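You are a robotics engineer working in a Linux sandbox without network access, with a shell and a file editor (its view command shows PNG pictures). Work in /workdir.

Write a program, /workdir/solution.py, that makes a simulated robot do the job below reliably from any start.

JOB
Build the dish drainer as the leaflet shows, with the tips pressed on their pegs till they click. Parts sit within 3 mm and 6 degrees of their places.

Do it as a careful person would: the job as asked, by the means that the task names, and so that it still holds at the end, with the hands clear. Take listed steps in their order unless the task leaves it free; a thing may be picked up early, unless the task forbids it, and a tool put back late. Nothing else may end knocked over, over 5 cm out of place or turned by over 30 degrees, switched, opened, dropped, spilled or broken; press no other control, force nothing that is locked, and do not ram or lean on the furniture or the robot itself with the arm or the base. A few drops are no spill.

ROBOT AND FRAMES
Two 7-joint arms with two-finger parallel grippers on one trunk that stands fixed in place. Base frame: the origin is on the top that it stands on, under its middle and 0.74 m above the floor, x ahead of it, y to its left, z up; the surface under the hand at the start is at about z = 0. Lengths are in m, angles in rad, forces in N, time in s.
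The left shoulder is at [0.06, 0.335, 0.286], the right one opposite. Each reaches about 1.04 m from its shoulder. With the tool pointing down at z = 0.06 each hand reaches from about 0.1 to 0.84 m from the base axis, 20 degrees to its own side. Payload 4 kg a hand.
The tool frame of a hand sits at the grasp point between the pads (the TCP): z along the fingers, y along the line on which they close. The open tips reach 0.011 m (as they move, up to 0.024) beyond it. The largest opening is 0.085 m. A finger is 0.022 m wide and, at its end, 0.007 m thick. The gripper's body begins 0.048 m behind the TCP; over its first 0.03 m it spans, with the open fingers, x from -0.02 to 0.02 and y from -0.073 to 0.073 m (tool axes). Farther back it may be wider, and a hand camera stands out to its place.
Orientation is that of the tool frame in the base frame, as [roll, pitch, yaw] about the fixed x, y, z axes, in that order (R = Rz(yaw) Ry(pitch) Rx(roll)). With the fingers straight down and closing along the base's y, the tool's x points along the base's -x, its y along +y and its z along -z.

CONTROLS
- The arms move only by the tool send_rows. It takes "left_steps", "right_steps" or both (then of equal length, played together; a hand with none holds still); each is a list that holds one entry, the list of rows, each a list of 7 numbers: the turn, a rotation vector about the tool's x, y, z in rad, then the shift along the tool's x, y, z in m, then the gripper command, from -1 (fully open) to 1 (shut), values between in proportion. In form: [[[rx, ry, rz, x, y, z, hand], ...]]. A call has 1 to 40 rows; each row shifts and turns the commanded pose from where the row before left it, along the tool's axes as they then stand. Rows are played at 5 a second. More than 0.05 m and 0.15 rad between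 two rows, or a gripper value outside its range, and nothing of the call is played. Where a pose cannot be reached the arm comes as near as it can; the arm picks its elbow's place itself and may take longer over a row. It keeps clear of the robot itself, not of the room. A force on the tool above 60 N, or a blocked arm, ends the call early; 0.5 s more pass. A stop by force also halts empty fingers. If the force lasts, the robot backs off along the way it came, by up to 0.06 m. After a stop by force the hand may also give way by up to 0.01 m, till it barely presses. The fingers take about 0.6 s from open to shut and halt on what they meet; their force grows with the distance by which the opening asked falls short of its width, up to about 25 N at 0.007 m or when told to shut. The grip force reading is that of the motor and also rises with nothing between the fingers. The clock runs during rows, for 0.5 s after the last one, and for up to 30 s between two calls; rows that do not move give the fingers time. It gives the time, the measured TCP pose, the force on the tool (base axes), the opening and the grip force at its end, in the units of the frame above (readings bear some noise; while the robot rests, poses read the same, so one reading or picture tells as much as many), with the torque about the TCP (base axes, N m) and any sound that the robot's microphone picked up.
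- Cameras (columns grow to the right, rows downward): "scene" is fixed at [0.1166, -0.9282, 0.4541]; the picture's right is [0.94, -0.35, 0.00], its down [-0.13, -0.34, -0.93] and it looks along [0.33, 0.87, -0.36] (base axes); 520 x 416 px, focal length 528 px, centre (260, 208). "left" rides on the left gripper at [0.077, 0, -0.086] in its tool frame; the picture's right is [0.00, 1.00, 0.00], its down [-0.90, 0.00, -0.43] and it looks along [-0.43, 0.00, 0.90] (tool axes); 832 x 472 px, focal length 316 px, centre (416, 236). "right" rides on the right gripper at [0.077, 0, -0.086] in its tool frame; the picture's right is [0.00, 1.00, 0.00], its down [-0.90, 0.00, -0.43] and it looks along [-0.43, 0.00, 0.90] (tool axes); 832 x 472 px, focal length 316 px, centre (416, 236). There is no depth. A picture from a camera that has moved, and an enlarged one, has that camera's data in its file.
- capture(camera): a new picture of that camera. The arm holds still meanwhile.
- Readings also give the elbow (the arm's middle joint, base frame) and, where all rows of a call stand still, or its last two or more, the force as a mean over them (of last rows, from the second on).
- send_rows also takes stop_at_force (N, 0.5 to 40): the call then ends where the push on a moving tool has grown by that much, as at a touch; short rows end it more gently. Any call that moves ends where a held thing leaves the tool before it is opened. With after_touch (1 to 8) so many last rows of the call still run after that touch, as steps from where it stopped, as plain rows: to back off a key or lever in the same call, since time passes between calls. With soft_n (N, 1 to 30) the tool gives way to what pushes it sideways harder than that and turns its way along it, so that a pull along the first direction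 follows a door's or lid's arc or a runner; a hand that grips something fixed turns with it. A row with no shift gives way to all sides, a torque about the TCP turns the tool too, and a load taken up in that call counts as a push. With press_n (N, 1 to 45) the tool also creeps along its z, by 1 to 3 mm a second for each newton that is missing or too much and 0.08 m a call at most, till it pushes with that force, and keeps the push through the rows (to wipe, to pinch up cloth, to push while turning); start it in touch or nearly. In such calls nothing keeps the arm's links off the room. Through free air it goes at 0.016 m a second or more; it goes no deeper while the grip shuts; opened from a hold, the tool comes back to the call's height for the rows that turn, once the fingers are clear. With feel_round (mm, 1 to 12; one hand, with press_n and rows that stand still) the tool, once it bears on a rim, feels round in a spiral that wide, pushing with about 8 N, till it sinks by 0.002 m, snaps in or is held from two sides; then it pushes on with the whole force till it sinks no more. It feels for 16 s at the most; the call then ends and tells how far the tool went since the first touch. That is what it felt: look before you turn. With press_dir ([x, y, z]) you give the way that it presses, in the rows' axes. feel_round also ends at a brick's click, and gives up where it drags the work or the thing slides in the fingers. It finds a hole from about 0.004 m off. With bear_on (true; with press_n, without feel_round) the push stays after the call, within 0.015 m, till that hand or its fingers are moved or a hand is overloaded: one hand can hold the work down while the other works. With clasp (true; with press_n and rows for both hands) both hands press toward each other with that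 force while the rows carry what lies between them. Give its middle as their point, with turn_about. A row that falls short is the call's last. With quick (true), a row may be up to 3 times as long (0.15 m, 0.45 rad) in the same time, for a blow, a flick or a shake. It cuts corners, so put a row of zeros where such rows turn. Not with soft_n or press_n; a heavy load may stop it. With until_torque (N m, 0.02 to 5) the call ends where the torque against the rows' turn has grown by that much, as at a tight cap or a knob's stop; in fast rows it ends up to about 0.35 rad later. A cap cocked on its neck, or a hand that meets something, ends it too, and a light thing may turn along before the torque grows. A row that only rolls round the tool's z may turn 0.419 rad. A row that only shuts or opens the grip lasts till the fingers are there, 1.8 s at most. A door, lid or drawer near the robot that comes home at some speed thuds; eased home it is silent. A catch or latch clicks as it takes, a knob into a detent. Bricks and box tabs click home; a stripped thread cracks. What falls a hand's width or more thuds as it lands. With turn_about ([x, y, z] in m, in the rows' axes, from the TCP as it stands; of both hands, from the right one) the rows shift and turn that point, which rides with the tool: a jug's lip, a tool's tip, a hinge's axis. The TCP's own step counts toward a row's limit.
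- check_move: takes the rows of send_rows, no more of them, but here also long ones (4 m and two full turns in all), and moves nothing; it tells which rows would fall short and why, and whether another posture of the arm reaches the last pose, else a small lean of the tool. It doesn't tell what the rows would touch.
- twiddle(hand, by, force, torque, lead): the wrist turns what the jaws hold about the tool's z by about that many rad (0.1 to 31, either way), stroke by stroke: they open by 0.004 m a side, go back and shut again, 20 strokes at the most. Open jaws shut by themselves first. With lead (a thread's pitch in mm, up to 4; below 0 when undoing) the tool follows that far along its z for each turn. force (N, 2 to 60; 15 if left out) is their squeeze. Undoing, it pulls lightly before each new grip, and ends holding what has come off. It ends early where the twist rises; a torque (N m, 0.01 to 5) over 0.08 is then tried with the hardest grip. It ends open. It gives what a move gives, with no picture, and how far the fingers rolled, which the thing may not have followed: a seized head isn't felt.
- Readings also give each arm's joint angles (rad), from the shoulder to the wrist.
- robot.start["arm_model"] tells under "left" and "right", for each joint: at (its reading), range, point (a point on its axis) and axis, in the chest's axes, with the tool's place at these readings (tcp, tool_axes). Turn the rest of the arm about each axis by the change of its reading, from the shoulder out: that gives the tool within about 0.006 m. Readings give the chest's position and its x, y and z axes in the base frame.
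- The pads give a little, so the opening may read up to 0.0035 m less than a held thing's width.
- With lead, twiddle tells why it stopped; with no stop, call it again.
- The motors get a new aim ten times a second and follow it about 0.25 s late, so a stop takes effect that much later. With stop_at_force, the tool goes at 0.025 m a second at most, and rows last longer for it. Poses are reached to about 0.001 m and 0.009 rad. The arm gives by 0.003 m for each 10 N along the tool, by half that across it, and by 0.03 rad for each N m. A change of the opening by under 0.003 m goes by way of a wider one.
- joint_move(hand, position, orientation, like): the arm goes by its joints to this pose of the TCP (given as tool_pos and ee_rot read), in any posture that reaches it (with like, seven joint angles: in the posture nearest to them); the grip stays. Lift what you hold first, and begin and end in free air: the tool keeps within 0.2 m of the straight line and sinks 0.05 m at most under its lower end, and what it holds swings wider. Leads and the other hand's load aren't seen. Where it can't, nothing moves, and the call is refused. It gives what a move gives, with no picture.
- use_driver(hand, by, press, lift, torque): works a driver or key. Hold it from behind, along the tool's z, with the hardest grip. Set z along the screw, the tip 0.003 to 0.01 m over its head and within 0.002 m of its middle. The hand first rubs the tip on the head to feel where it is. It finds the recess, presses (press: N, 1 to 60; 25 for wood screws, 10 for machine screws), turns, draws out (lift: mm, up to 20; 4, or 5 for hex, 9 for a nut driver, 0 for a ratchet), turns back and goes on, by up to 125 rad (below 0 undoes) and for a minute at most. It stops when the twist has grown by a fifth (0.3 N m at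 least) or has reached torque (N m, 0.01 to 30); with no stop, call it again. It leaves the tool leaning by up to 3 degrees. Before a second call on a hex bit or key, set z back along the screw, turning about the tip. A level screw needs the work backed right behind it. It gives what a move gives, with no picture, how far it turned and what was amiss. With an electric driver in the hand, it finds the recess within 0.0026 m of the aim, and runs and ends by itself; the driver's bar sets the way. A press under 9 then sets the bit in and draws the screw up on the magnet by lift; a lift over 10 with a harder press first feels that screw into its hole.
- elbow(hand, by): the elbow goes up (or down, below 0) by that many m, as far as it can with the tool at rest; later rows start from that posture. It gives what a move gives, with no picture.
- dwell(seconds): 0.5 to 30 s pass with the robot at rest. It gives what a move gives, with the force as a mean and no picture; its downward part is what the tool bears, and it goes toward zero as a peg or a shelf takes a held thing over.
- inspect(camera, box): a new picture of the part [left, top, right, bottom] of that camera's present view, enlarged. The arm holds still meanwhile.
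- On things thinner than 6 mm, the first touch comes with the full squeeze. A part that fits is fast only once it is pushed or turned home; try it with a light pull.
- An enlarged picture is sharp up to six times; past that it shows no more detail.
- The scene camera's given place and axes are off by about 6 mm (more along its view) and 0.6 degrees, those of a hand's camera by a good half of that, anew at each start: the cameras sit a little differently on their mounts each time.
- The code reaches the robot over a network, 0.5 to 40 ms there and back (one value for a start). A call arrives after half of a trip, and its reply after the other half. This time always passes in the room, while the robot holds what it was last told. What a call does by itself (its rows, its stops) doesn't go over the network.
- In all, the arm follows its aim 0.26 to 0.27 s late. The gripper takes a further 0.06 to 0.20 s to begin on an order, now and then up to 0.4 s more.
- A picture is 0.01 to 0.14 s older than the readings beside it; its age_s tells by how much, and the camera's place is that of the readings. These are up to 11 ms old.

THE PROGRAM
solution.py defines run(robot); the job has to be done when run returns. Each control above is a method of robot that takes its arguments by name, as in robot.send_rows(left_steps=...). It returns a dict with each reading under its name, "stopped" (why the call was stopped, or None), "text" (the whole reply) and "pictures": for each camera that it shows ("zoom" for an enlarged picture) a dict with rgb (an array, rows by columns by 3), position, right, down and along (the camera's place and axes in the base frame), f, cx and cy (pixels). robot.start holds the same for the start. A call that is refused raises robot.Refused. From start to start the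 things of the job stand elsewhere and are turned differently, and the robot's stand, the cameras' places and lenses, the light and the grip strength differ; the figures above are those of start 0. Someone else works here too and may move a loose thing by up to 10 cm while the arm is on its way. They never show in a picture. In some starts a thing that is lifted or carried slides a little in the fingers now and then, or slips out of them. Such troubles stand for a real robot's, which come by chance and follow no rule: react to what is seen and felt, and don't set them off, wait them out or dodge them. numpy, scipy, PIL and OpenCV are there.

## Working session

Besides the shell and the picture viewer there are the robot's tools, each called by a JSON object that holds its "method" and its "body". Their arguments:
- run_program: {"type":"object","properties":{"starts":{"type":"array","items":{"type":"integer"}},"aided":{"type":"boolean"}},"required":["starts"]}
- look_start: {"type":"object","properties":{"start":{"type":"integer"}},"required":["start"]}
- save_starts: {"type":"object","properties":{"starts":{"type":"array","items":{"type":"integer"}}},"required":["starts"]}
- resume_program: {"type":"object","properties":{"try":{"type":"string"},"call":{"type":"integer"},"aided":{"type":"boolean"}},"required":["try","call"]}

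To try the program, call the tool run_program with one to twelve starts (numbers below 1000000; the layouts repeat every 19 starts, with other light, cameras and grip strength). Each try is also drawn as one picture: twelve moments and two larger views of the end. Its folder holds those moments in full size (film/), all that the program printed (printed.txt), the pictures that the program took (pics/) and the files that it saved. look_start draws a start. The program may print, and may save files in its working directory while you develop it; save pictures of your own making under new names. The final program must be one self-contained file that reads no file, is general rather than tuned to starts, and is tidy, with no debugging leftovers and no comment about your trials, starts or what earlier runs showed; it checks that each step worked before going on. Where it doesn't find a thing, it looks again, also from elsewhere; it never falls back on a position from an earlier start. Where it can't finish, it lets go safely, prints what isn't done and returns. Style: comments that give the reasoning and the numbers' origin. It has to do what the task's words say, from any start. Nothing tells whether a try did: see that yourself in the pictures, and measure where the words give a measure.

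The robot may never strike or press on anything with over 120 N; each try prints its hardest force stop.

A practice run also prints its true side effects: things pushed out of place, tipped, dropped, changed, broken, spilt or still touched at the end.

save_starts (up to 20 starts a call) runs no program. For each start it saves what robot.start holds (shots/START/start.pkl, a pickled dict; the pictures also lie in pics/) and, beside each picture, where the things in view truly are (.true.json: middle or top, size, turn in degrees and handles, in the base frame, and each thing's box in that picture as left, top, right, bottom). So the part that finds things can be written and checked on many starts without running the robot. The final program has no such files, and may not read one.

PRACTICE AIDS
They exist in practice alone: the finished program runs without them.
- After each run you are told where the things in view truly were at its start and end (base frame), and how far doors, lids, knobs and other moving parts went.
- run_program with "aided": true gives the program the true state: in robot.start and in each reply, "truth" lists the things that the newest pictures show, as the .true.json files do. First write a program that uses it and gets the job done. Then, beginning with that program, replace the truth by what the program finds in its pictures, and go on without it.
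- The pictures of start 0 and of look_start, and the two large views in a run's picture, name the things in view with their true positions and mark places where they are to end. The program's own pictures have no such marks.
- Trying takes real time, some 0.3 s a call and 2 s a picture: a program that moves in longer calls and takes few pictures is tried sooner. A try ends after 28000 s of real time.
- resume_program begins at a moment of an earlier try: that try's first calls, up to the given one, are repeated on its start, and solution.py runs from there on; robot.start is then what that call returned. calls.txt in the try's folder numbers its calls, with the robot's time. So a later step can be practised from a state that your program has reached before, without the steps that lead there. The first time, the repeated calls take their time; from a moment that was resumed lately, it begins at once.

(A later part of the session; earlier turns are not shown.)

```bash
cd /workdir; cat dev/src/d_motion.py
```

```text
# ---------------------------------------------------------------------------------------------
# Moving
# ---------------------------------------------------------------------------------------------

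UPPER_ARM, FOREARM, WRIST_TO_TCP = 0.421, 0.314, 0.310  # from the robot's arm model
# From shoulder to wrist it is 0.243 m at the elbow's end stop and 0.735 m with the arm straight.
LEAST_SPAN, MOST_SPAN = 0.255, 0.72
FULL_OPENING = 0.085
ROWS_A_CALL = 40
STILL = [0.0] * 6


def tool_pose(position, yaw, tilt=(0.0, 0.0)):
    """The tool pointing down, turned by `yaw`, then tilted by a level rotation vector."""
    return shift(*position) @ turn(*tilt) @ turn(z=yaw) @ HAND_DOWN


def yaw_and_tilt(pose):
    x, y, z = pose[:3, 2]
    tilt = np.array([y, -x]) * np.arctan2(np.hypot(x, y), -z) / max(np.hypot(x, y), 1e-9)
    return heading(turn(*-tilt) @ pose @ HAND_DOWN), tilt


def raised(pose, by):
    return shift(z=by) @ pose


def backed(pose, by):
    """The tool's pose drawn back along its fingers."""
    return pose @ shift(z=-by)


def straight(start, goal, stride, angle_stride=0.1):
    """Poses along the straight way from start to goal, without the start."""
    step = step_of(inverse(start) @ goal)
    count = int(np.ceil(max(np.linalg.norm(step[:3]) / stride,
                            np.linalg.norm(step[3:]) / angle_stride, 1e-6)))
    return [start @ pose_of(step * (k + 1) / count) for k in range(count)]


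class Arm:
    """One arm with its gripper and camera. `state` is shared and holds the newest readings."""

    def __init__(self, robot, state, side):
        self.robot, self.state, self.side = robot, state, side
        self.sign = 1 if side == "left" else -1
        chest = np.array(robot.start["chest position"])
        self.shoulder = chest + robot.start["arm_model"][side]["point"][1]
        self.grip_order = -1.0
        self.heard = ""
        self.lens = Lens()
        self.mount = None
        self.full_view = robot.start["pictures"][side]
        self.failed = []  # poses that the arm fell short of, or where it met something

    def call(self, control, **arguments):
        try:
            return getattr(self.robot, control)(**arguments)
        except self.robot.Refused as refusal:
            raise Trouble(f"{control} was refused: {refusal}") from refusal

    # Readings

    def read(self, name):
        return np.array(self.state[f"{self.side}_{name}"])

    @property
    def pose(self):
        pose = shift(*self.read("tool_pos"))
        pose[:3, :3] = Rotation.from_euler("xyz", self.read("ee_rot")).as_matrix()
        return pose

    @property
    def opening(self):
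        return float(self.read("opening"))

    def hand(self):
        return Thing("hand", self.pose, finger_shape(round(self.opening / MM)) + HAND_SHAPE)

    # Posture. With the elbow up the wrist lies in the upright plane through the shoulder, and the
    # last joint reads pi - winding: how far the hand is turned from facing its own shoulder.

    def wrist(self, pose):
        return pose[:3, 3] - WRIST_TO_TCP * pose[:3, 2] - self.shoulder

    def polar(self, pose):
        """Distance and bearing of the wrist from the shoulder's axis, and the winding."""
        x, y, _ = self.wrist(pose)
        bearing = np.arctan2(y, x)
        return np.hypot(x, y), bearing, self.sign * (yaw_and_tilt(pose)[0] - bearing) % (2 * np.pi)

    def posture(self, pose):
        """Joint angles of the elbow-up posture for a pose, or None if it is out of reach."""
        radius, bearing, winding = self.polar(pose)
        height = self.wrist(pose)[2]
        span = np.hypot(radius, height)
        if not LEAST_SPAN < span < MOST_SPAN or radius < 0.15:
            return None
        elbow = np.arccos((span ** 2 - UPPER_ARM ** 2 - FOREARM ** 2) / (2 * UPPER_ARM * FOREARM))
        shoulder = (np.pi / 2 - np.arctan2(height, radius)
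                    - np.arctan2(FOREARM * np.sin(elbow), UPPER_ARM + FOREARM * np.cos(elbow)))
        fingers = pose[:3, 2] @ (turn(z=bearing) @ turn(y=shoulder + elbow))[:3, :3]
        # To tilt the hand sideways the forearm rolls, and the last joint has to make up for that.
        roll = np.arctan2(fingers[1], max(fingers[0], 0.25))
        return [-self.sign * bearing, shoulder, 0.0, elbow, self.sign * roll,
                np.arccos(np.clip(fingers[2], -1, 1)), np.pi - winding - self.sign * roll]

    def can_take(self, pose):
        """Whether the pose leaves the wrist's joints (ends at 2.04 and 3.05 rad) some room."""
        joints = self.posture(pose)
        return joints is not None and joints[5] < 1.9 and abs(joints[6]) < 2.6

    def has_strayed(self):
        """After slanted poses the elbow may be left far to one side, or the forearm rolled over."""
        joints = np.abs(self.read("joint angles"))
        return joints[2] > 1.5 or joints[4] > 1.7

    def within_reach(self, pose):
        """The pose, shifted toward the shoulder or away from it as far as the elbow needs."""
        x, y, z = self.wrist(pose)
        least, most = [np.sqrt(max(span ** 2 - z ** 2, 0.16 ** 2))
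                       for span in (LEAST_SPAN + MM, MOST_SPAN - MM)]
        stretch = np.clip(np.hypot(x, y), least, most) / np.hypot(x, y) - 1
        return shift(stretch * x, stretch * y) @ pose

    def swing(self, start, goal):
        """Poses from start to goal that go round the shoulder and keep off the wrist's stop."""
        ends = [np.r_[self.polar(pose), pose[2, 3], yaw_and_tilt(pose)[1]] for pose in (start, goal)]
        if abs(wrap(ends[0][2])) < 0.7:  # near its stop only the joint tells the winding
            wound = np.pi - self.read("joint angles")[6]
            ends[0][2] = wound + wrap(ends[0][2] - wound)

        def between(share):
            radius, bearing, winding, height, *tilt = ends[0] + (ends[1] - ends[0]) * share
            pose = tool_pose([0, 0, height], bearing + self.sign * winding, tilt)
            wrist = self.shoulder[:2] + radius * np.array([np.cos(bearing), np.sin(bearing)])
            pose[:2, 3] = wrist + WRIST_TO_TCP * pose[:2, 2]
            return self.within_reach(pose)

        coarse = [between(share) for share in np.linspace(0, 1, 9)]
        steps = np.array([step_of(inverse(a) @ b) for a, b in zip(coarse, coarse[1:])])
        rows = 8 * max(np.linalg.norm(steps[:, :3], axis=1).max() / 0.045,
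                       np.linalg.norm(steps[:, 3:], axis=1).max() / 0.135)
        # Easing in and out spares the grip; the middle rows are then 1.25 times the mean.
        shares = np.linspace(0, 1, int(rows * 1.25) + 2)[1:]
        return [between(0.5 * s + 0.5 * s * s * (3 - 2 * s)) for s in shares]

    # Rows

    def rows(self, poses, longest=(0.049, 0.148)):
        rows, last = [], self.pose
        for goal in poses:
            for pose in straight(last, goal, *longest):
                step = step_of(inverse(last) @ pose)
                rows.append([float(v) for v in (*step[3:], *step[:3], self.grip_order)])
                last = pose
        return rows

    def reaches(self, poses):
        """Whether the robot says that it can follow these poses from where it is."""
        some = poses[::-int(np.ceil(len(poses) / ROWS_A_CALL))][::-1]
        reply = self.call("check_move", **{f"{self.side}_steps": [self.rows(some, (1, 4))]})
        if "fall short" in reply["text"]: note('    check_move !!', reply["text"][:200])  # LOG
        return "fall short" not in reply["text"]

    def send(self, rows, **options):
        """Plays rows; gives why they were stopped, or None."""
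        for first in range(0, len(rows), ROWS_A_CALL):
            steps = {f"{self.side}_steps": [rows[first:first + ROWS_A_CALL]]}
            reply = self.call("send_rows", **steps, **options)
            self.state.update(reply)
            self.heard += str(reply.get("heard") or "")
            if reply.get("heard"): note('    heard', reply["heard"])  # LOG
            if reply["stopped"] and "as was asked" not in reply["stopped"] and "amount asked" not in reply["stopped"]: note('    STOPPED', reply["stopped"][:100])  # LOG
            if reply["stopped"]:
                return reply["stopped"]
        return None

    def follow(self, poses):
        return self.send(self.rows(poses) + [STILL + [self.grip_order]])

    def settle(self, goal, point=(0, 0, 0), within=0.5 * MM, tries=3):
        """Corrects till `point` (tool frame) is where the goal has it. The arm's aim moves in
        steps of about 1 mm and half a degree, so the turn is put right first, then the point."""
        for attempt in range(tries):
            pose = self.pose
            if attempt == 0 and angle_between(pose, goal) > 0.4 * DEG:
                self.follow(straight(pose, goal, 0.01, 0.05))
                continue
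            miss = apply(goal, point) - apply(pose, point)
            if np.abs(miss * [1, 1, 0.5]).max() < within:
                break
            self.follow(straight(pose, shift(*miss) @ pose, 0.01))

    def feel_toward(self, goal, force, stride=5 * MM):
        """Moves the tool till it meets `force` newtons; tells whether it did. The arm stops a
        row late, so a short `stride` makes the touch gentle."""
        return self.send(self.rows(straight(self.pose, goal, stride, 0.05)), stop_at_force=force)

    def feel(self, by, force, stride=3 * MM):
        return self.feel_toward(shift(*by) @ self.pose, force, stride)

    def press(self, force, rows, **options):
        """Bears down with `force` newtons for so many rows."""
        self.send([STILL + [self.grip_order]] * rows, press_n=force,
                  press_dir=(-self.pose[2, :3]).tolist(), **options)

    def twist(self, torque):
        """Turns about the vertical by up to 3 degrees, till it meets this torque."""
        pose = self.pose
        poses = [about(shift(*pose[:3, 3]), turn(z=k * 0.25 * DEG)) @ pose for k in range(1, 13)]
        self.send(self.rows(poses), until_torque=torque)

    def set_opening(self, width):
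        self.grip_order = float(np.clip(1 - 2 * width / FULL_OPENING, -1, 1))
        self.send([STILL + [self.grip_order]] * 2)

    def unfold(self, goal):
        """Goes by the joints to the elbow-up posture of a pose, from whatever posture."""
        angles = Rotation.from_matrix(goal[:3, :3]).as_euler("xyz")
        self.state.update(self.call(
            "joint_move", hand=self.side, position=goal[:3, 3].tolist(),
            orientation=angles.tolist(), like=[float(angle) for angle in self.posture(goal)]))

    # Pictures

    def look(self, points=None):
        """A new view; with points (base frame), enlarged to show just these."""
        picture = None
        if points is not None:
            local = apply(inverse(self.pose @ self.mount @ self.lens.offset), points)
            pixels = (local[:, :2] / np.maximum(local[:, 2:], 0.02) * self.full_view["f"]
                      + [self.full_view["cx"], self.full_view["cy"]])
            size = np.array(self.full_view["rgb"].shape[1::-1])
            low, high = pixels.min(0).clip(0, size), pixels.max(0).clip(0, size)
            half = np.maximum((high - low) / 2 + 8, size / 10)  # five times at the most
            if (half < 0.42 * size).all():
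                middle = np.clip((low + high) / 2, half, size - half)
                box = [int(v) for v in (*(middle - half), *(middle + half))]
                picture = self.call("inspect", camera=self.side, box=box)["pictures"]["zoom"]
        if picture is None:
            picture = self.call("capture", camera=self.side)["pictures"][self.side]
        if self.mount is None:
            self.mount = inverse(self.pose) @ stated_camera(picture)
        return View(picture, self.lens, stated_camera(picture) @ inverse(self.mount), self.opening)
```

```bash
cd /workdir; cat dev/src/e_plan.py
```

```text
# ---------------------------------------------------------------------------------------------
# Choosing a grip, a way, a place to look from and a place to set a part down
# ---------------------------------------------------------------------------------------------

ENTRY_ROOM, EXIT_ROOM = 12 * MM, 7 * MM  # by how much the fingers are wider than the part
HALF_FINGER = 11 * MM
WALL_X = 0.77  # the table ends at a wall 0.78 to 0.79 m ahead
ROOMY = 0.03  # more room than this is not worth anything
EASY, DEAREST = 8, 45  # costs of grips: one that needs no second thought, and the limit
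MEETING = (0.40, 0.0, 0.22)  # where one hand passes a part to the other, well over the drainer
SIGHT_LINE = [Solid(rod((77, -86), (14, -4), 5))]  # from the camera to the fingertips


def cloud_of(things, *clouds):
    """Points all over these things, sorted along x so that a slice of them is quickly found."""
    points = np.vstack([*clouds, *(thing.surface() for thing in things)])
    return np.asfortranarray(points[points[:, 0].argsort()])


def clearance(shape, pose, cloud):
    """The least distance of a shape from table, wall and a cloud, up to ROOMY."""
    corners = pose[:3, :3] @ np.vstack([solid.points for solid in shape]).T + pose[:3, 3:]
    low, high = corners.min(1), corners.max(1)
    least = min(ROOMY, low[2], WALL_X - high[0])
    if least > 0:
        first, last = np.searchsorted(cloud[:, 0], [low[0] - least, high[0] + least])
        near = cloud[first:last].T
        near = near.compress((np.abs(near - (low + high)[:, None] / 2)
                              < (high - low)[:, None] / 2 + least).all(0), 1)
        near = pose[:3, :3].T @ (near - pose[:3, 3:])
        for solid in shape:
            close = np.abs(near - solid.centre[:, None]).max(0) < solid.radius + max(least, 0)
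            if close.any() and solid.look != "hole":
                heights = solid.planes[:, :3] @ near.compress(close, 1) + solid.planes[:, 3:]
                least = min(least, heights.max(0).min())
    return least


def hand_clearance(pose, opening, cloud):
    """The hand's body is known less well than its fingers, so it keeps 8 mm more."""
    fingers = clearance(finger_shape(round(opening / MM)), pose, cloud)
    return fingers if fingers < 0 else min(fingers, clearance(HAND_SHAPE, pose, cloud) - 8 * MM)


class Site:
    """Where a part can be pinched, in the part's frame and in mm. The fingers close along the
    frame's y and come from its z, or slanted from there; their foremost corner passes the point
    by `depth`. A `flat` site is for a part that lies so low that they have to touch the floor."""

    def __init__(self, point, closing, toward, width, depth, cost, flat=False):
        self.frame = shift(*np.array(point) * MM)
        self.frame[:3, :3] = np.c_[np.cross(closing, toward), closing, toward]
        self.width, self.depth, self.cost, self.flat = width * MM, depth * MM, cost, flat

    def tool(self, slant):
        """The tool's pose. If the finger's middle can't come over the point, its corner does."""
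        sine = abs(np.sin(slant))
        inward = min(HALF_FINGER, self.depth / max(2 * sine, 1e-9))
        bite = (self.depth - inward * sine) / np.cos(slant)
        return (self.frame @ turn(y=slant) @ HAND_DOWN
                @ shift((HALF_FINGER - inward) * np.sign(slant), 0, bite - finger_reach(self.width)))


def firm_sites(kind):
    """The grips with which a part is put in: from above, and a lying tip from its side."""
    x, y, z = np.eye(3)
    if kind == "rail":
        return [Site((along, 0, 14), y, z, 22, depth, abs(along) / 40 + (9 - depth) / 3)
                for along in range(-72, 73, 18) for depth in (9, 6)]
    if kind == "tip":
        return [Site((0, 0, 12), y, z, 21, 7, 0), Site((0, 0, 12), y, z, 21, 4.5, 1.5),
                Site((0, 0, 9), y, x, 21, 7.5, 3)]
    point, width, depth = {"low hoop": ((0, 0, 70), 12, 12), "tall hoop": ((0, 0, 105), 12, 12),
                           "peg": ((0, 0, 85), 12, 14), "cup": ((0, 23.5, 68), 3, 12),
                           "divider": ((0, 0, 80), 4, 12)}[kind]
    return [Site(point, y, z, width, depth - less, less / 3) for less in (0, 3)]


def spare_sites(thing):
    """The grips with which a part that has fallen over is taken up, with the hand either way round."""
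    x, y, z = np.eye(3)
    if thing.kind == "rail":
        sites = [((along, 3, 11), z, y, 22, 7, abs(along) / 40) for along in (45, -45, 80, -80)]
    elif thing.kind == "peg":
        sites = [((0, 0, up), y, x, width, width / 3, abs(up - 52) / 30, True)
                 for up, width in ((52, 12), (22, 16), (65, 12), (85, 12))]
    elif thing.kind == "tip":
        # Between the tray's ribs the fingertips can only get at its upper half.
        sites = [((0, 0, 9), closing, toward, 20.5, depth, cost + (7.5 - depth) / 1.5)
                 for closing, toward, cost in ((y, -z, 0), (y, x, 0), (z, x, 1))
                 for depth in (7.5, 2.5, -1.5)]
    elif thing.kind == "divider":
        sites = [((0, 0, up), x, y, 42, 0.4, abs(up - 40) / 20, True) for up in (40, 18, 58, 75)]
    elif thing.kind == "cup":
        sites = [((63.5, 0, 70), x, z, 3, 9, 0), ((50, 0, 30), y, x, 50, 12, 0)]
        sites += [((along, 0, 14), y, -z, 50, 12, 0) for along in (0, 35)]
        sites += [((along, 12, 40), z, y, 79.5, 4, 1) for along in (0, -35, 35)]
    else:
        # Wire and sleeve are round, so the fingers can close level however the hoop is tipped.
        top, up = HOOP_HEIGHT[thing.kind], thing.pose[2, :3] + 1e-6
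        places = [((s * 50, 0, top - below), z, 6, abs(below - 35) / 20)
                  for s in (-1, 1) for below in (26, 35, 44, 55)]
        places += [((along, 0, top), x, 12, 2 + abs(along) / 20) for along in (0, -20, 20)]
        sites = []
        for (point, axis, width, cost), roll in itertools.product(places, (0, -35, 35)):
            closing = apply(turn(*axis * roll * DEG), np.cross(axis, up))
            closing /= np.linalg.norm(closing)
            sites.append((point, closing, np.cross(closing, axis), width, width / 4,
                          cost + abs(roll) / 35, True))
    return [Site(point, way * closing, *rest) for point, closing, *rest in sites for way in (1, -1)]


def likenesses(kind, pose, flipped=False):
    """The poses in which a part looks and fits as in this one. A rail and a divider are also the
    same when `flipped` over; of a round part that lies, one likeness has its y level."""
    count = 24 if kind in ROUND_KINDS else 2
    if kind in ROUND_KINDS and abs(pose[2, 2]) < 0.99:
        pose = pose @ turn(z=np.arctan2(pose[2, 1], pose[2, 0]))
    poses = [pose @ turn(z=2 * np.pi * k / count) for k in range(count)]
    if flipped and kind in ("rail", "divider"):
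        poses += [like @ about(shift(*BODIES[kind][2][:3, 3]), HAND_DOWN) for like in poses]
    return poses


class Grip:
    """One way to take a part and bring it to a goal."""

    def __init__(self, arm, thing, site, tool, cost, picking, placing):
        self.arm, self.thing, self.site, self.cost = arm, thing, site, cost
        self.held = inverse(tool)  # the part's pose in the tool frame
        # The part's poses; how wide the fingers come; how far over its goal the part is let go.
        self.start, self.opening, _ = picking
        self.goal, _, self.short = placing

    def tool_for(self, pose):
        """The tool's pose that has the part at this one."""
        return pose @ inverse(self.held)


def pose_cost(arm, pose):
    """Best is an upright hand on its own side, well inside its reach and far from the wrist's
    stop and from poses that have failed."""
    slant = np.pi - lean(pose)
    if slant > 80 * DEG or not arm.can_take(pose):
        return np.inf
    radius, _, winding = arm.polar(pose)
    failures = sum(distance(pose, other) < 0.1 and angle_between(pose, other) < 10 * DEG
                   for other in arm.failed)
    return (slant / (25 * DEG) + (max(slant - 30 * DEG, 0) / (20 * DEG)) ** 2 + 3 * abs(pose[2, 1])
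            + (max(0.32 - radius, radius - 0.6, 0) / 0.06) ** 2
            + (max(-arm.sign * pose[1, 3] - 0.05, 0) / 0.09) ** 2
            + 0.3 * abs(winding - np.pi / 2) / np.pi + max(abs(winding - np.pi) - 2.1, 0)
            + 4 * failures)


def best_end(arm, ends, tool, width, ways, cloud, limit):
    """Of the poses `ends` of a part, the one at which the hand (`tool`, in the part's frame) fits
    best. Shut, it goes straight up or down; open, along its fingers. `ways` lists (opening, height
    over the end, cost). Gives the cost and (end, opening, height), or None for these."""
    options = [(pose_cost(arm, end @ tool), end) for end in ends]
    options = [(cost + extra, end, opening, short) for cost, end in options
               for opening, short, extra in ways if cost + extra < limit]
    best = None
    for cost, end, opening, short in sorted(options, key=lambda option: option[0]):
        if cost >= limit:
            break
        pose = raised(end @ tool, short)
        checks = ([(raised(pose, up), width) for up in (0, 0.02, 0.05)]
                  + [(backed(pose, back), opening) for back in (0, 0.015, 0.04, 0.07)])
        room = ROOMY
        for check in checks:
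            if room > MM:
                room = min(room, hand_clearance(*check, cloud))
        if room > MM:
            cost += max(4.9 * MM - room, 0) / (2 * MM) + 2 * (clearance(SIGHT_LINE, pose, cloud) < 0)
            if cost < limit:
                limit, best = cost, (end, opening, short)
    return limit, best


def choose_grip(arms, thing, sites, goals, cloud, limit, may_fall=False, giver=None):
    """The cheapest grip with which an arm gets at both the part and one of the goals, or None.
    If the part `may_fall` the last few millimetres, the fingers needn't fit in at the goal. A
    `giver` is the other hand, which holds the part till it is taken."""
    starts = likenesses(thing.kind, thing.pose, True)
    at_start = cloud_of([giver], cloud) if giver else cloud
    own = cloud_of([Thing(thing.kind, shift(z=1))])
    options = []
    for site, slant in itertools.product(sites, np.arange(-60, 61, 15) * DEG):
        tool = site.tool(slant)
        # The camera can't see a long part's foot behind the fingers.
        behind = 0 if thing.kind == "rail" else max(-inverse(tool)[0, 3] - 0.015, 0) / 0.015
        by_corner = site.flat * abs(slant) / (10 * DEG)  # slanted, only a finger's corner gets so low
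        options.append((site.cost + behind + by_corner, abs(slant) / (25 * DEG), site, tool))
    best = None
    for cost, least_more, site, tool in sorted(options, key=lambda option: option[0] + option[1]):
        if cost + least_more >= limit:
            break
        wide, narrow = [min(site.width + room, FULL_OPENING) for room in (ENTRY_ROOM, EXIT_ROOM)]
        if any(hand_clearance(raised(backed(tool, back), 1), narrow, own) < MM for back in (0, 0.015)):
            continue
        falls = [(narrow, short * MM, short / 3) for short in ((0, 6, 11) if may_fall else (0,))]
        for arm in arms:
            first, picking = best_end(arm, starts, tool, site.width, [(wide, 0, 0), (narrow, 0, 1.5)],
                                      at_start, limit - cost)
            if picking:
                second, placing = best_end(arm, goals, tool, site.width, falls, cloud,
                                           limit - cost - first)
                if placing:
                    limit = cost + first + second
                    best = Grip(arm, thing, site, tool, limit, picking, placing)
    return best


def seat_grip(arms, thing, home, cloud, limit=DEAREST, giver=None):
    return choose_grip(arms, thing, firm_sites(thing.kind), likenesses(thing.kind, home), cloud,
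                       limit, giver=giver)


def handover_grip(arms, thing, home, cloud, limit=DEAREST):
    """A grip that holds a part out, its top leaning toward the other hand, so that this one can
    take it to its home. Its cost is that of both grips."""
    middle = inverse(shift(*BODIES[thing.kind][2][:3, 3]))
    offers = []
    for (giver, taker), site in itertools.product((arms, arms[::-1]), spare_sites(thing)):
        goals = [shift(*MEETING) @ turn(x=-taker.sign * 45 * DEG) @ turn(z=spin * DEG) @ middle
                 for spin in range(0, 360, 30)]
        offers.append((choose_grip([giver], thing, [site], goals, cloud, limit), taker))
    best = None
    for grip, taker in sorted((offer for offer in offers if offer[0]), key=lambda offer: offer[0].cost):
        fingers = [finger_shape(round(width / MM)) for width in (grip.site.width, grip.opening)]
        hand = Thing("hand", grip.tool_for(grip.goal), sum(fingers, HAND_SHAPE))
        onward = seat_grip([taker], Thing(thing.kind, grip.goal), home, cloud,
                           min(limit - grip.cost, 2 * EASY), hand)
        if onward:
            grip.cost += onward.cost
            limit, best = grip.cost, grip
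    return best


def stopover_grip(arms, thing, home, cloud, area):
    """A grip that lays a part on a free spot, best where it can then be taken to its home. Its
    cost is that of all the grips."""
    turns = [np.eye(4)] if thing.kind in ON_THE_TABLE else []
    turns += ([turn(y=-np.pi / 2)] if thing.kind in ROUND_KINDS
              else [turn(x=np.pi / 2), turn(x=-np.pi / 2)])
    if thing.kind == "tip":  # one that stands on its head topples once it leans by over 42 degrees
        turns.append(turn(y=-120 * DEG))
    # Sorting out the grips that have no room at the part spares most of the search.
    sites = [site for site in firm_sites(thing.kind) + spare_sites(thing) if choose_grip(
        arms, thing, [site], likenesses(thing.kind, thing.pose, True), cloud, DEAREST)]
    best = None
    for turned in turns:
        goals = free_poses(thing.kind, turned, area, cloud)
        for _ in range(6):
            grip = choose_grip(arms, thing, sites, goals, cloud, DEAREST, may_fall=True)
            if grip is None:
                break
            laid = Thing(thing.kind, grip.goal)
            onward = (seat_grip(arms, laid, home, cloud, 2 * EASY)
                      or handover_grip(arms, laid, home, cloud, 3 * EASY))
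            grip.cost += onward.cost if onward else DEAREST
            if best is None or grip.cost < best.cost:
                best = grip
            if best.cost < 3 * EASY:
                return best
            goals = [goal for goal in goals if goal is not grip.goal]
    return best


def free_poses(kind, turned, area, cloud):
    """Poses on the table for a part that is turned so: for each of twelve headings, three places
    with room round it, near the middle of the arms' reach."""
    taken = KDTree(cloud[:, :2])
    rest = resting(kind, turned)
    points = Thing(kind, rest).surface()
    points = points[::len(points) // 60 + 1]
    spots = np.mgrid[0.2:0.6:0.025, area[0][1] + 0.12:area[1][1] - 0.1:0.025].reshape(2, -1).T
    poses = []
    for yaw in np.arange(12) * np.pi / 6:
        footprint = apply(turn(z=yaw), points)[:, :2]
        room = taken.query(spots[:, None] + footprint, distance_upper_bound=0.07)[0].min(1)
        worth = np.where(room > 0.015, np.minimum(room, 0.07), -9)
        worth -= 0.12 * np.linalg.norm((spots - [0.38, 0]) * [2, 1], axis=1)
        for _ in range(3):
            if worth.max() > -1:
                spot = spots[worth.argmax()]
                poses.append(shift(*spot) @ turn(z=yaw) @ rest)
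                worth[np.linalg.norm(spots - spot, axis=1) < 0.18] = -9
    return poses


def shove_for(arms, thing, cloud):
    """A stroke of the shut fingers that pushes a part out of a spot where they can't get round
    it. Gives the arm and the tool's first and last pose, or None."""
    own, aim = thing.surface(), apply(thing.pose, BODIES[thing.kind][2][:3, 3])
    cloud = cloud[np.linalg.norm(cloud[:, :2] - aim[:2], axis=1) < 0.4]
    walls = KDTree(cloud[cloud[:, 2] > own[:, 2].min() + 2 * MM, :2])
    strokes = []
    for bearing in np.arange(0, 360, 5) * DEG:
        way = turn(z=bearing)[:3, 0]
        for length in np.arange(0.01, 0.16, 0.01):
            # A part that only grazes something slides along it.
            if clearance(thing.shape, shift(*way * length + 3 * MM * UP) @ thing.pose, cloud) < -3 * MM:
                break
            room = min(walls.query((aim + way * length)[:2])[0], 0.06)
            if length > 0.025:
                strokes.append((room - 0.1 * length, bearing, length))
    with_part = cloud_of([thing], cloud)
    for _, bearing, length in sorted(strokes, reverse=True):
        along = shift(*aim[:2]) @ turn(z=bearing)
        ahead = apply(inverse(along), own)
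        ahead = ahead[np.abs(ahead[:, 1]) < HALF_FINGER]
        low, high = ahead[:, 2].min(), ahead[:, 2].max()
        height = low + max(0.2 * (high - low), 1.5 * MM) + finger_reach(0)
        for arm, yaw in itertools.product(arms, (90, -90, 0, 180)):
            first, last = [along @ tool_pose([ahead[:, 0].min() + x, 0, height], yaw * DEG)
                           for x in (-0.017, length - 0.011)]
            checks = ([(raised(first, up), with_part) for up in (0, 0.02, 0.05, 0.09)]
                      + [(pose, cloud) for pose in straight(first, last, 0.015)]
                      + [(raised(last, up), cloud) for up in (0.02, 0.05, 0.09)])
            if max(pose_cost(arm, first), pose_cost(arm, last)) < EASY / 2 \
                    and all(hand_clearance(pose, 0, points) > MM for pose, points in checks):
                return arm, first, last
    return None


def viewpoint(arm, target, away, winding, cloud, aside):
    """A pose with the fingers pointing at the target from about `away`, or so far `aside` of it
    toward the camera, with room round the hand and about this winding; slanted or further off
    where that is needed."""
    x, y, _ = target - arm.shoulder
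    yaw = np.arctan2(y, x) + arm.sign * winding * DEG
    tilts = [(0, 0)] + [slant * DEG * np.array([np.cos(way), np.sin(way)])
                        for slant in (15, 30) for way in np.arange(8) * np.pi / 4]
    options = list(itertools.product(tilts, (0, 0.05, 0.1), {aside, 0}))
    poses = [tool_pose(target, yaw, tilt) @ shift(out, 0, -away - more) for tilt, more, out in options]
    costs = [pose_cost(arm, pose) + 30 * (more + aside - out)
             for pose, (_, more, out) in zip(poses, options)]
    for k in np.argsort(costs):
        if costs[k] < np.inf and hand_clearance(poses[k], arm.opening, cloud) > 0.018:
            return poses[k]
    return None


def route(arm, goal, cloud, load, lowest=0.0):
    """Three lists of poses that lead up, round the shoulder and down to the goal, as low as leaves
    2 cm of room, or else 1 cm. `load` is the shape of what is held, in the tool frame."""
    start = arm.pose
    heights = np.arange(max(min(max(start[2, 3], goal[2, 3]), 0.2), lowest), 0.52, 0.025)
    for room, height in itertools.product((0.02, 0.008), heights):
        rise, descent = [[end] + [arm.within_reach(pose) for pose in
                                  straight(end, raised(end, max(height - end[2, 3], 0)), 0.03)]
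                         for end in (start, goal)]
        way = arm.swing(rise[-1], descent[-1])
        if all(hand_clearance(pose, arm.opening, cloud) > room - 5 * MM
               and (not load or clearance(load, pose, cloud) > room) for pose in way[::-1]):
            return rise[1:], way, descent[::-1]
    raise Trouble("there is no free way for the hand")
```

```bash
cd /workdir; cat dev/src/f_bench.py
```

```text
# ---------------------------------------------------------------------------------------------
# The drainer's seats, and what is known of the table
# ---------------------------------------------------------------------------------------------

HOLE_DEPTH = 22
TIP_BORE = 14.4


class Seat:
    """A place in the drainer. `depth` is how far its part sinks from the first touch till home."""

    def __init__(self, name, kind, depth_mm, offset, on=()):
        self.name, self.kind, self.depth = name, kind, depth_mm * MM
        self.offset = offset
        self.on = on  # the seats whose parts carry this one; the tray if there are none
        self.part = None
        self.clicked = False
        self.done = False

    def bases(self, tray):
        return [seat.part for seat in self.on] or [tray]

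    def pose(self, tray):
        if len(self.on) < 2:
            return self.bases(tray)[0].pose @ self.offset
        a, b = [(nearest_like("rail", rail.pose, tray.pose) @ self.offset)[:3, 3]
                for rail in self.bases(tray)]
        return shift(*(a + b) / 2) @ turn(z=np.arctan2(b[1] - a[1], b[0] - a[0]))


def leaflet_seats():
    """The seats in the leaflet's order. Each hoop goes in while one of its sides is still free."""
    def at(x=0.0, y=0.0, z=0.0, yaw=0.0):
        return shift(x * MM, y * MM, z * MM) @ turn(z=yaw * DEG)

    rails = [Seat(f"rail {k + 1}", "rail", 29 - FLOOR, at(RAIL_X, s * RAIL_Y, FLOOR))
             for k, s in enumerate((1, -1))]
    hoops = [Seat(f"hoop {k + 3}", "low hoop" if k > 0 else "tall hoop", HOLE_DEPTH,
                  at(k * HOOP_PITCH, 0, 22 - HOLE_DEPTH), rails) for k in (1, 0, -1, -2, 2)]
    pegs = [Seat(f"peg {k + 1}", "peg", 30 - FLOOR, at(SOCKET_X, s * SOCKET_Y, FLOOR))
            for k, s in enumerate((1, 0, -1))]
    tips = [Seat(f"tip {k + 1}", "tip", TIP_BORE, at(z=100 - TIP_BORE), [peg])
            for k, peg in enumerate(pegs)]
    cup = Seat("cup", "cup", 20 - FLOOR, at(CUP_X, 0, FLOOR, 90))
    dividers = [Seat(f"divider {k + 1}", "divider", 76.5, at(s * SLOT_Y, 0, 3, 90), [cup])
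                for k, s in enumerate((1, -1))]
    return rails + hoops + pegs + tips + [cup] + dividers


def nearest_like(kind, goal, pose):
    """Of the poses that are as good as `goal` for such a part, the one nearest to `pose`."""
    angle = heading(inverse(goal) @ pose)
    return goal @ turn(z=angle if kind in ROUND_KINDS else np.round(angle / np.pi) * np.pi)


def box_round(pose, half_x, half_y, heights):
    return apply(pose, block(half_x, half_y, heights) * MM)


def camera_down(x, y, height, yaw):
    """The tool's pose with its camera at this place, looking straight down."""
    pose = tool_pose([0, 0, 0], yaw) @ turn(y=np.arctan2(0.43, 0.90))
    return shift(*(np.array([x, y, height]) - apply(pose, [0.077, 0, -0.086]))) @ pose


# Camera places (x, y, winding in degrees), 0.47 m up, that together show the whole table, and a
# second set for what the first leaves hidden.
SURVEYS = [{"left": [(0.38, 0.30, 270), (0.38, 0.36, 90), (0.38, 0.08, 90)],
            "right": [(0.38, -0.50, 270), (0.38, -0.38, 90), (0.38, -0.12, 90)]},
           {"left": [(0.52, 0.35, 180), (0.30, 0.15, 120), (0.50, 0.10, 90)],
            "right": [(0.55, -0.45, 180), (0.30, -0.55, 120), (0.28, -0.15, 120), (0.52, -0.2, 90)]}]
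EMPTY = 1.2 * MM  # the thinnest thing held, the cup's wall, reads 2.6 mm


class Bench:
    """The arms and the things round them: moves among these, and looks that keep track of them."""

    def __init__(self, robot):
        self.state = dict(robot.start)
        self.arms = [Arm(robot, self.state, side) for side in ("left", "right")]
        self.seats = leaflet_seats()
        self.area = (np.array([0.03, -0.75]), np.array([WALL_X, 0.55]))
        self.tray = None
        self.tray_for = {}  # where each arm found it
        self.seen_by = None  # the arm whose measure of the drainer holds now
        self.fixtures = [Thing("robot", np.eye(4), ROBOT_SHAPE)]
        self.loose = []
        self.astray = None  # a part that has to be looked for, at the pose where it last was
        self.working = None
        self.grip = None  # while a part is held

    def drainer(self):
        return [thing for thing in [self.tray] + [seat.part for seat in self.seats] if thing]

    def things(self, but=None):
        """All that is known to be in the working arm's way."""
        hands = [arm.hand() for arm in self.arms if self.is_out(arm) and arm is not self.working]
        return [thing for thing in self.drainer() + self.loose + self.fixtures + hands
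                if thing is not but]

    def shift_drainer(self, change):
        for thing in self.drainer():
            thing.pose = change @ thing.pose

    def lose(self, thing, text):
        """Notes that a part has to be looked for, and gives the trouble to raise."""
        self.loose = [other for other in self.loose if other is not thing]
        self.astray = thing
        return Trouble(text)

    # Getting about

    def check_hold(self):
        grip = self.grip
        if grip:
            grip.thing.pose = grip.arm.pose @ grip.held
            if grip.arm.opening < EMPTY:
                note('  DROPPED !!', pp(grip.thing.pose), grip.arm.opening, self.state['clock'])  # LOG
                self.grip = None
                raise self.lose(grip.thing, "it slipped out of the fingers")

    def move(self, arm, poses):
        stopped = arm.follow(poses)
        if stopped:
            arm.follow([])  # the fingers need a moment to show whether they are empty
        self.check_hold()
        if stopped:
            raise Trouble(f"the {arm.side} arm was stopped on its way: {stopped}")

    def go(self, arm, goal):
        """Takes the hand to a pose, over all that is on the table."""
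        grip = self.grip if self.grip and self.grip.arm is arm else None
        load = moved(grip.thing.shape, grip.held) if grip else ()
        cloud = cloud_of(self.things(grip and grip.thing))
        way = sum(route(arm, goal, cloud, load), [])
        if (arm.has_strayed() and not grip) or not arm.reaches(way):
            # A move by the joints may sink by 0.05 m; from 0.33 m it still clears the leaflet.
            note('    by joints !!', arm.read('joint angles'))  # LOG
            rise, _, way = route(arm, goal, cloud, load, 0.33)
            self.move(arm, rise)
            arm.unfold(way[0])
        self.move(arm, way)
        if distance(arm.pose, goal) > 8 * MM or angle_between(arm.pose, goal) > 3 * DEG:
            arm.failed.append(goal)
            raise Trouble(f"the {arm.side} arm fell short of its pose")

    def rest_pose(self, arm):
        return camera_down(0.36, arm.sign * 0.42, 0.47, arm.sign * np.pi / 2)

    def is_out(self, arm):
        return distance(arm.pose, self.rest_pose(arm)) > 0.03

    def other(self, arm):
        return self.arms[arm is self.arms[0]]

    def take_over(self, arm):
        """Clears the other arm away unless it holds a part. The arms disagree by a millimetre or
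        two about where the tray is, so the drainer is shifted to where this one found it."""
        other = self.other(arm)
        if self.is_out(other) and not (self.grip and self.grip.arm is other):
            self.working = other
            self.go(other, self.rest_pose(other))
        if len(self.tray_for) == 2:
            self.shift_drainer(self.tray_for[arm] @ inverse(self.tray_for[self.seen_by]))
        self.working = self.seen_by = arm

    def unfold(self):
        for arm in self.arms:
            arm.follow(straight(arm.pose, raised(arm.pose, max(0.40 - arm.pose[2, 3], 0)), 0.04))
        for arm in sorted(self.arms, key=lambda arm: -abs(arm.pose[1, 3])):
            arm.unfold(self.rest_pose(arm))

    # Looking

    def survey(self, spots):
        views = []
        for arm in sorted(self.arms, key=lambda arm: self.working not in (None, arm)):
            self.take_over(arm)
            arm.set_opening(FULL_OPENING)
            for x, y, winding in spots[arm.side]:
                self.go(arm, camera_down(x, y, 0.47, arm.sign * winding * DEG))
                views.append(arm.look())
        return views

    def look_from(self, target, away, windings, points=None, aside=0.0):
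        """The working arm's views of a target, one for each winding that it has room for."""
        arm, views = self.working, []
        for winding in windings:
            cloud = cloud_of(self.things(self.grip and self.grip.thing))
            pose = viewpoint(arm, target, away, winding, cloud, aside)
            if pose is not None:
                self.go(arm, pose)
                views.append(arm.look(points))
        return views

    def look_round(self, target, away, points=None, aside=0.0):
        """Views of a target from three sides, by an arm that is near it. Views from further
        `aside` tell heights better."""
        if not self.grip:
            far = self.working.sign * target[1] < -0.08
            self.take_over(self.other(self.working) if far else self.working)
            self.working.set_opening(FULL_OPENING)
        wound = self.working.polar(self.working.pose)[2] > np.pi
        return self.look_from(target, away, (60, 180, 300)[::-1 if wound else 1], points, aside)

    def calibrate(self, arm):
        """Looks at the tray from four sides and two heights, since errors of the camera's mount
        turn with the hand and errors of its aim grow with the distance."""
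        self.take_over(arm)
        views = []
        for winding, height, x, half in ((60, 0.25, 0, 175), (140, 0.11, 90, 80),
                                         (220, 0.25, 0, 175), (300, 0.11, 90, 80)):
            middle = self.tray.pose @ shift(x * MM)
            views += self.look_from(middle[:3, 3], height, [winding],
                                    box_round(middle, half, 80, (20,)))
        share = calibrate(arm.lens, self.tray, views, self.things())
        note('calibrated', arm.side, len(views), share, pp(self.tray.pose), step_of(arm.lens.offset) * 1000, arm.lens.scale * 100)  # LOG
        self.tray_for[arm] = self.tray.pose
        return share > 0.6

    def take_stock(self, views):
        """Finds the holders and the parts that are not known yet; tells whether all are now. The
        large things come first, so that no bit of them is taken for a small one."""
        def count(kind):
            return sum(thing.kind == kind for thing in self.things())

        for holder in [holder for holder in SLOTS if not count(holder)]:
            for full in find_upright("full " + holder, 1, views, self.things(), self.area):
                parts = [Thing(kind, full.pose @ slot) for kind, slot in SLOTS[holder]]
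                self.fixtures.append(Thing(holder, full.pose))
                self.loose += parts
                for part in parts:
                    part.holder = self.fixtures[-1]
                    refit(part, views, self.things(), 3)
        for kind, wanted in ON_THE_TABLE.items():
            if count(kind) < wanted:
                self.loose += find_upright(kind, wanted - count(kind), views, self.things(), self.area)
        return len(self.loose) == len(self.seats)

    def get_bearings(self):
        self.unfold()
        views = []
        for spots in SURVEYS:
            views += self.survey(spots)
            # The dark tray and the pale leaflet stand out less from the table than the parts do.
            trays = find_upright("tray and rim", 1, views, self.things(), self.area, 0.28)
            if trays:
                break
        else:
            raise Trouble("the tray was not found")
        self.tray = Thing("tray", trays[0].pose)
        x, y, _ = self.tray.pose[:3, 3]
        # This table ends 0.58 m right of the tray; the neighbour's things begin 0.55 m left of it.
        self.area = (np.array([0.03, y - 0.6]), np.array([WALL_X, y + 0.52]))
        self.fixtures.append(Thing("neighbour", shift(x, y)))
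        self.fixtures += find_upright("leaflet", 1, views, self.things(), self.area, 0.2)
        for arm in self.arms[::-1]:
            if not (self.calibrate(arm) or self.calibrate(arm)):
                raise Trouble(f"the {arm.side} camera's pictures of the tray don't agree")
        if not self.take_stock(views):
            self.take_stock(views + self.survey(SURVEYS[1]))

    def follow_drainer(self, view):
        """Follows the drainer if it was pushed a little; tells whether it may be there still."""
        to_tray = inverse(self.tray.pose)
        whole = Thing("drainer", self.tray.pose, [
            solid for thing in self.drainer() for solid in moved(thing.shape, to_tray @ thing.pose)
            if solid.stuff != "steel"])
        others = [thing for thing in self.things() if thing not in self.drainer()]
        pose, share, length = fit(whole, [view], others, spread_of(3, 3, yaw=1), 5 * MM)
        note('  drainer', (pp(pose) - pp(whole.pose))[[0, 1, 5]], share, length, '!!' if share < 0.45 else '')  # LOG
        if share > 0.4:
            self.shift_drainer(pose @ to_tray)
        return share > 0.4 or length < 0.15

    def find_drainer_again(self):
        place = self.tray.pose[:3, 3]
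        views = self.look_round(place, 0.3)
        others = [thing for thing in self.things() if thing not in self.drainer()]
        for tray in find_upright("tray and rim", 1, views, others, area_round(place, 0.15), 0.28):
            self.shift_drainer(nearest_like("tray", tray.pose, self.tray.pose) @ inverse(self.tray.pose))
        for view in views:
            self.follow_drainer(view)

    def pin_down(self, kind, poses):
        """Looks closely at a place where a part may lie, and gives the part if it does."""
        middle = apply(poses[0], BODIES[kind][2][:3, 3])
        size = np.linalg.norm(Thing(kind, poses[0]).corners() - middle, axis=1).max()
        half = size / MM + 15
        box = box_round(shift(*middle), half, half, (-half, half))
        views = self.look_round(middle, 0.08 + size, box, 0.06)
        if len(views) < 2:
            return None
        closer = guesses(kind, views, self.things(), area_round(middle, size + 0.02))
        value, thing = settle_on(kind, poses[:1] + (closer or [poses])[0], views, self.things())
        thing.pose = max(likenesses(kind, thing.pose, True), key=lambda pose: pose[2, 2].round(3))
        thing.holder = next((other for other in self.fixtures if stands_in(thing, other)), None)
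        if thing.holder and kind == "divider":
            thing.pose = shift(*thing.middle()[:2], 8 * MM) @ turn(z=heading(thing.holder.pose))
        return thing if value > 0.62 else None  # true finds reach 0.75, false ones 0.5

    def find_again(self, group, views, least):
        """Follows a thing that someone may have moved, by 0.1 m at most, with those that stand in
        it. Tells whether it was found."""
        first = group[0]
        kind = first.kind
        if len(group) > 1:
            kind = f"full {kind} with " + ", ".join(sorted(thing.kind for thing in group[1:]))
            SHAPES.setdefault(kind, sum((moved(thing.shape, inverse(first.pose) @ thing.pose)
                                         for thing in group), []))
        others = [thing for thing in self.things() if thing not in group]
        for found in find_upright(kind, 1, views, others, area_round(first.middle(), 0.14), least):
            change = found.pose @ inverse(first.pose)
            for thing in group:
                thing.pose = change @ thing.pose
            return True
        return False

    def with_its_parts(self, thing):
        return [thing] + [part for part in self.loose if part.holder is thing]

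    def follow_holder(self, holder, view):
        """Follows a holder, and what stands in it, if it was pushed a little."""
        pose, share, length = fit(holder, [view], self.things(), spread_of(3, 3, yaw=2), 5 * MM)
        note('  holder', (pp(pose) - pp(holder.pose))[[0, 1, 5]], share, length, '!!' if share < 0.5 else '')  # LOG
        if share > 0.5:
            change = pose @ inverse(holder.pose)
            for thing in self.with_its_parts(holder):
                thing.pose = change @ thing.pose

    def follow_neighbours(self, lost, views):
        """What went wrong with a part may be due to something near it having been moved."""
        for thing in self.fixtures + self.loose:
            stands = thing.kind in (*SLOTS, *ON_THE_TABLE) and lean(thing.pose) < 2 * DEG
            near = open_views(thing, views) if stands and distance(thing.pose, lost.pose) < 0.3 else []
            if near and thing is not lost.holder and is_gone(thing, near, self.things()):
                self.find_again(self.with_its_parts(thing), views, SURE)

    def search(self):
        """Looks for the part that is astray, which may lie any way: where it was, round that
        place, then over the whole table."""
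        lost, self.astray = self.astray, None
        kind = lost.kind
        place = np.r_[np.clip(lost.middle()[:2], *self.area), 0]
        views = self.look_round(place, 0.3, aside=0.07)
        area = np.clip(area_round(place, 0.25), *self.area)
        self.follow_neighbours(lost, views)
        if lost.holder and self.find_again(self.with_its_parts(lost.holder) + [lost], views, LIKELY) \
                and refit(lost, views, self.things(), 3) > LIKELY:
            self.loose.append(lost)
            return
        unmoved = [[lost.pose]] if settle_on(kind, [lost.pose], views, self.things())[0] > 0.5 else []
        for spots in [None] + SURVEYS:
            if spots:
                views, area, unmoved = views + self.survey(spots), self.area, []
            for poses in unmoved + guesses(kind, views, self.things(), area):
                thing = self.pin_down(kind, poses)
                if thing:
                    self.loose.append(thing)
                    return
        raise DeadEnd(f"the {kind} that is missing was not found")
```

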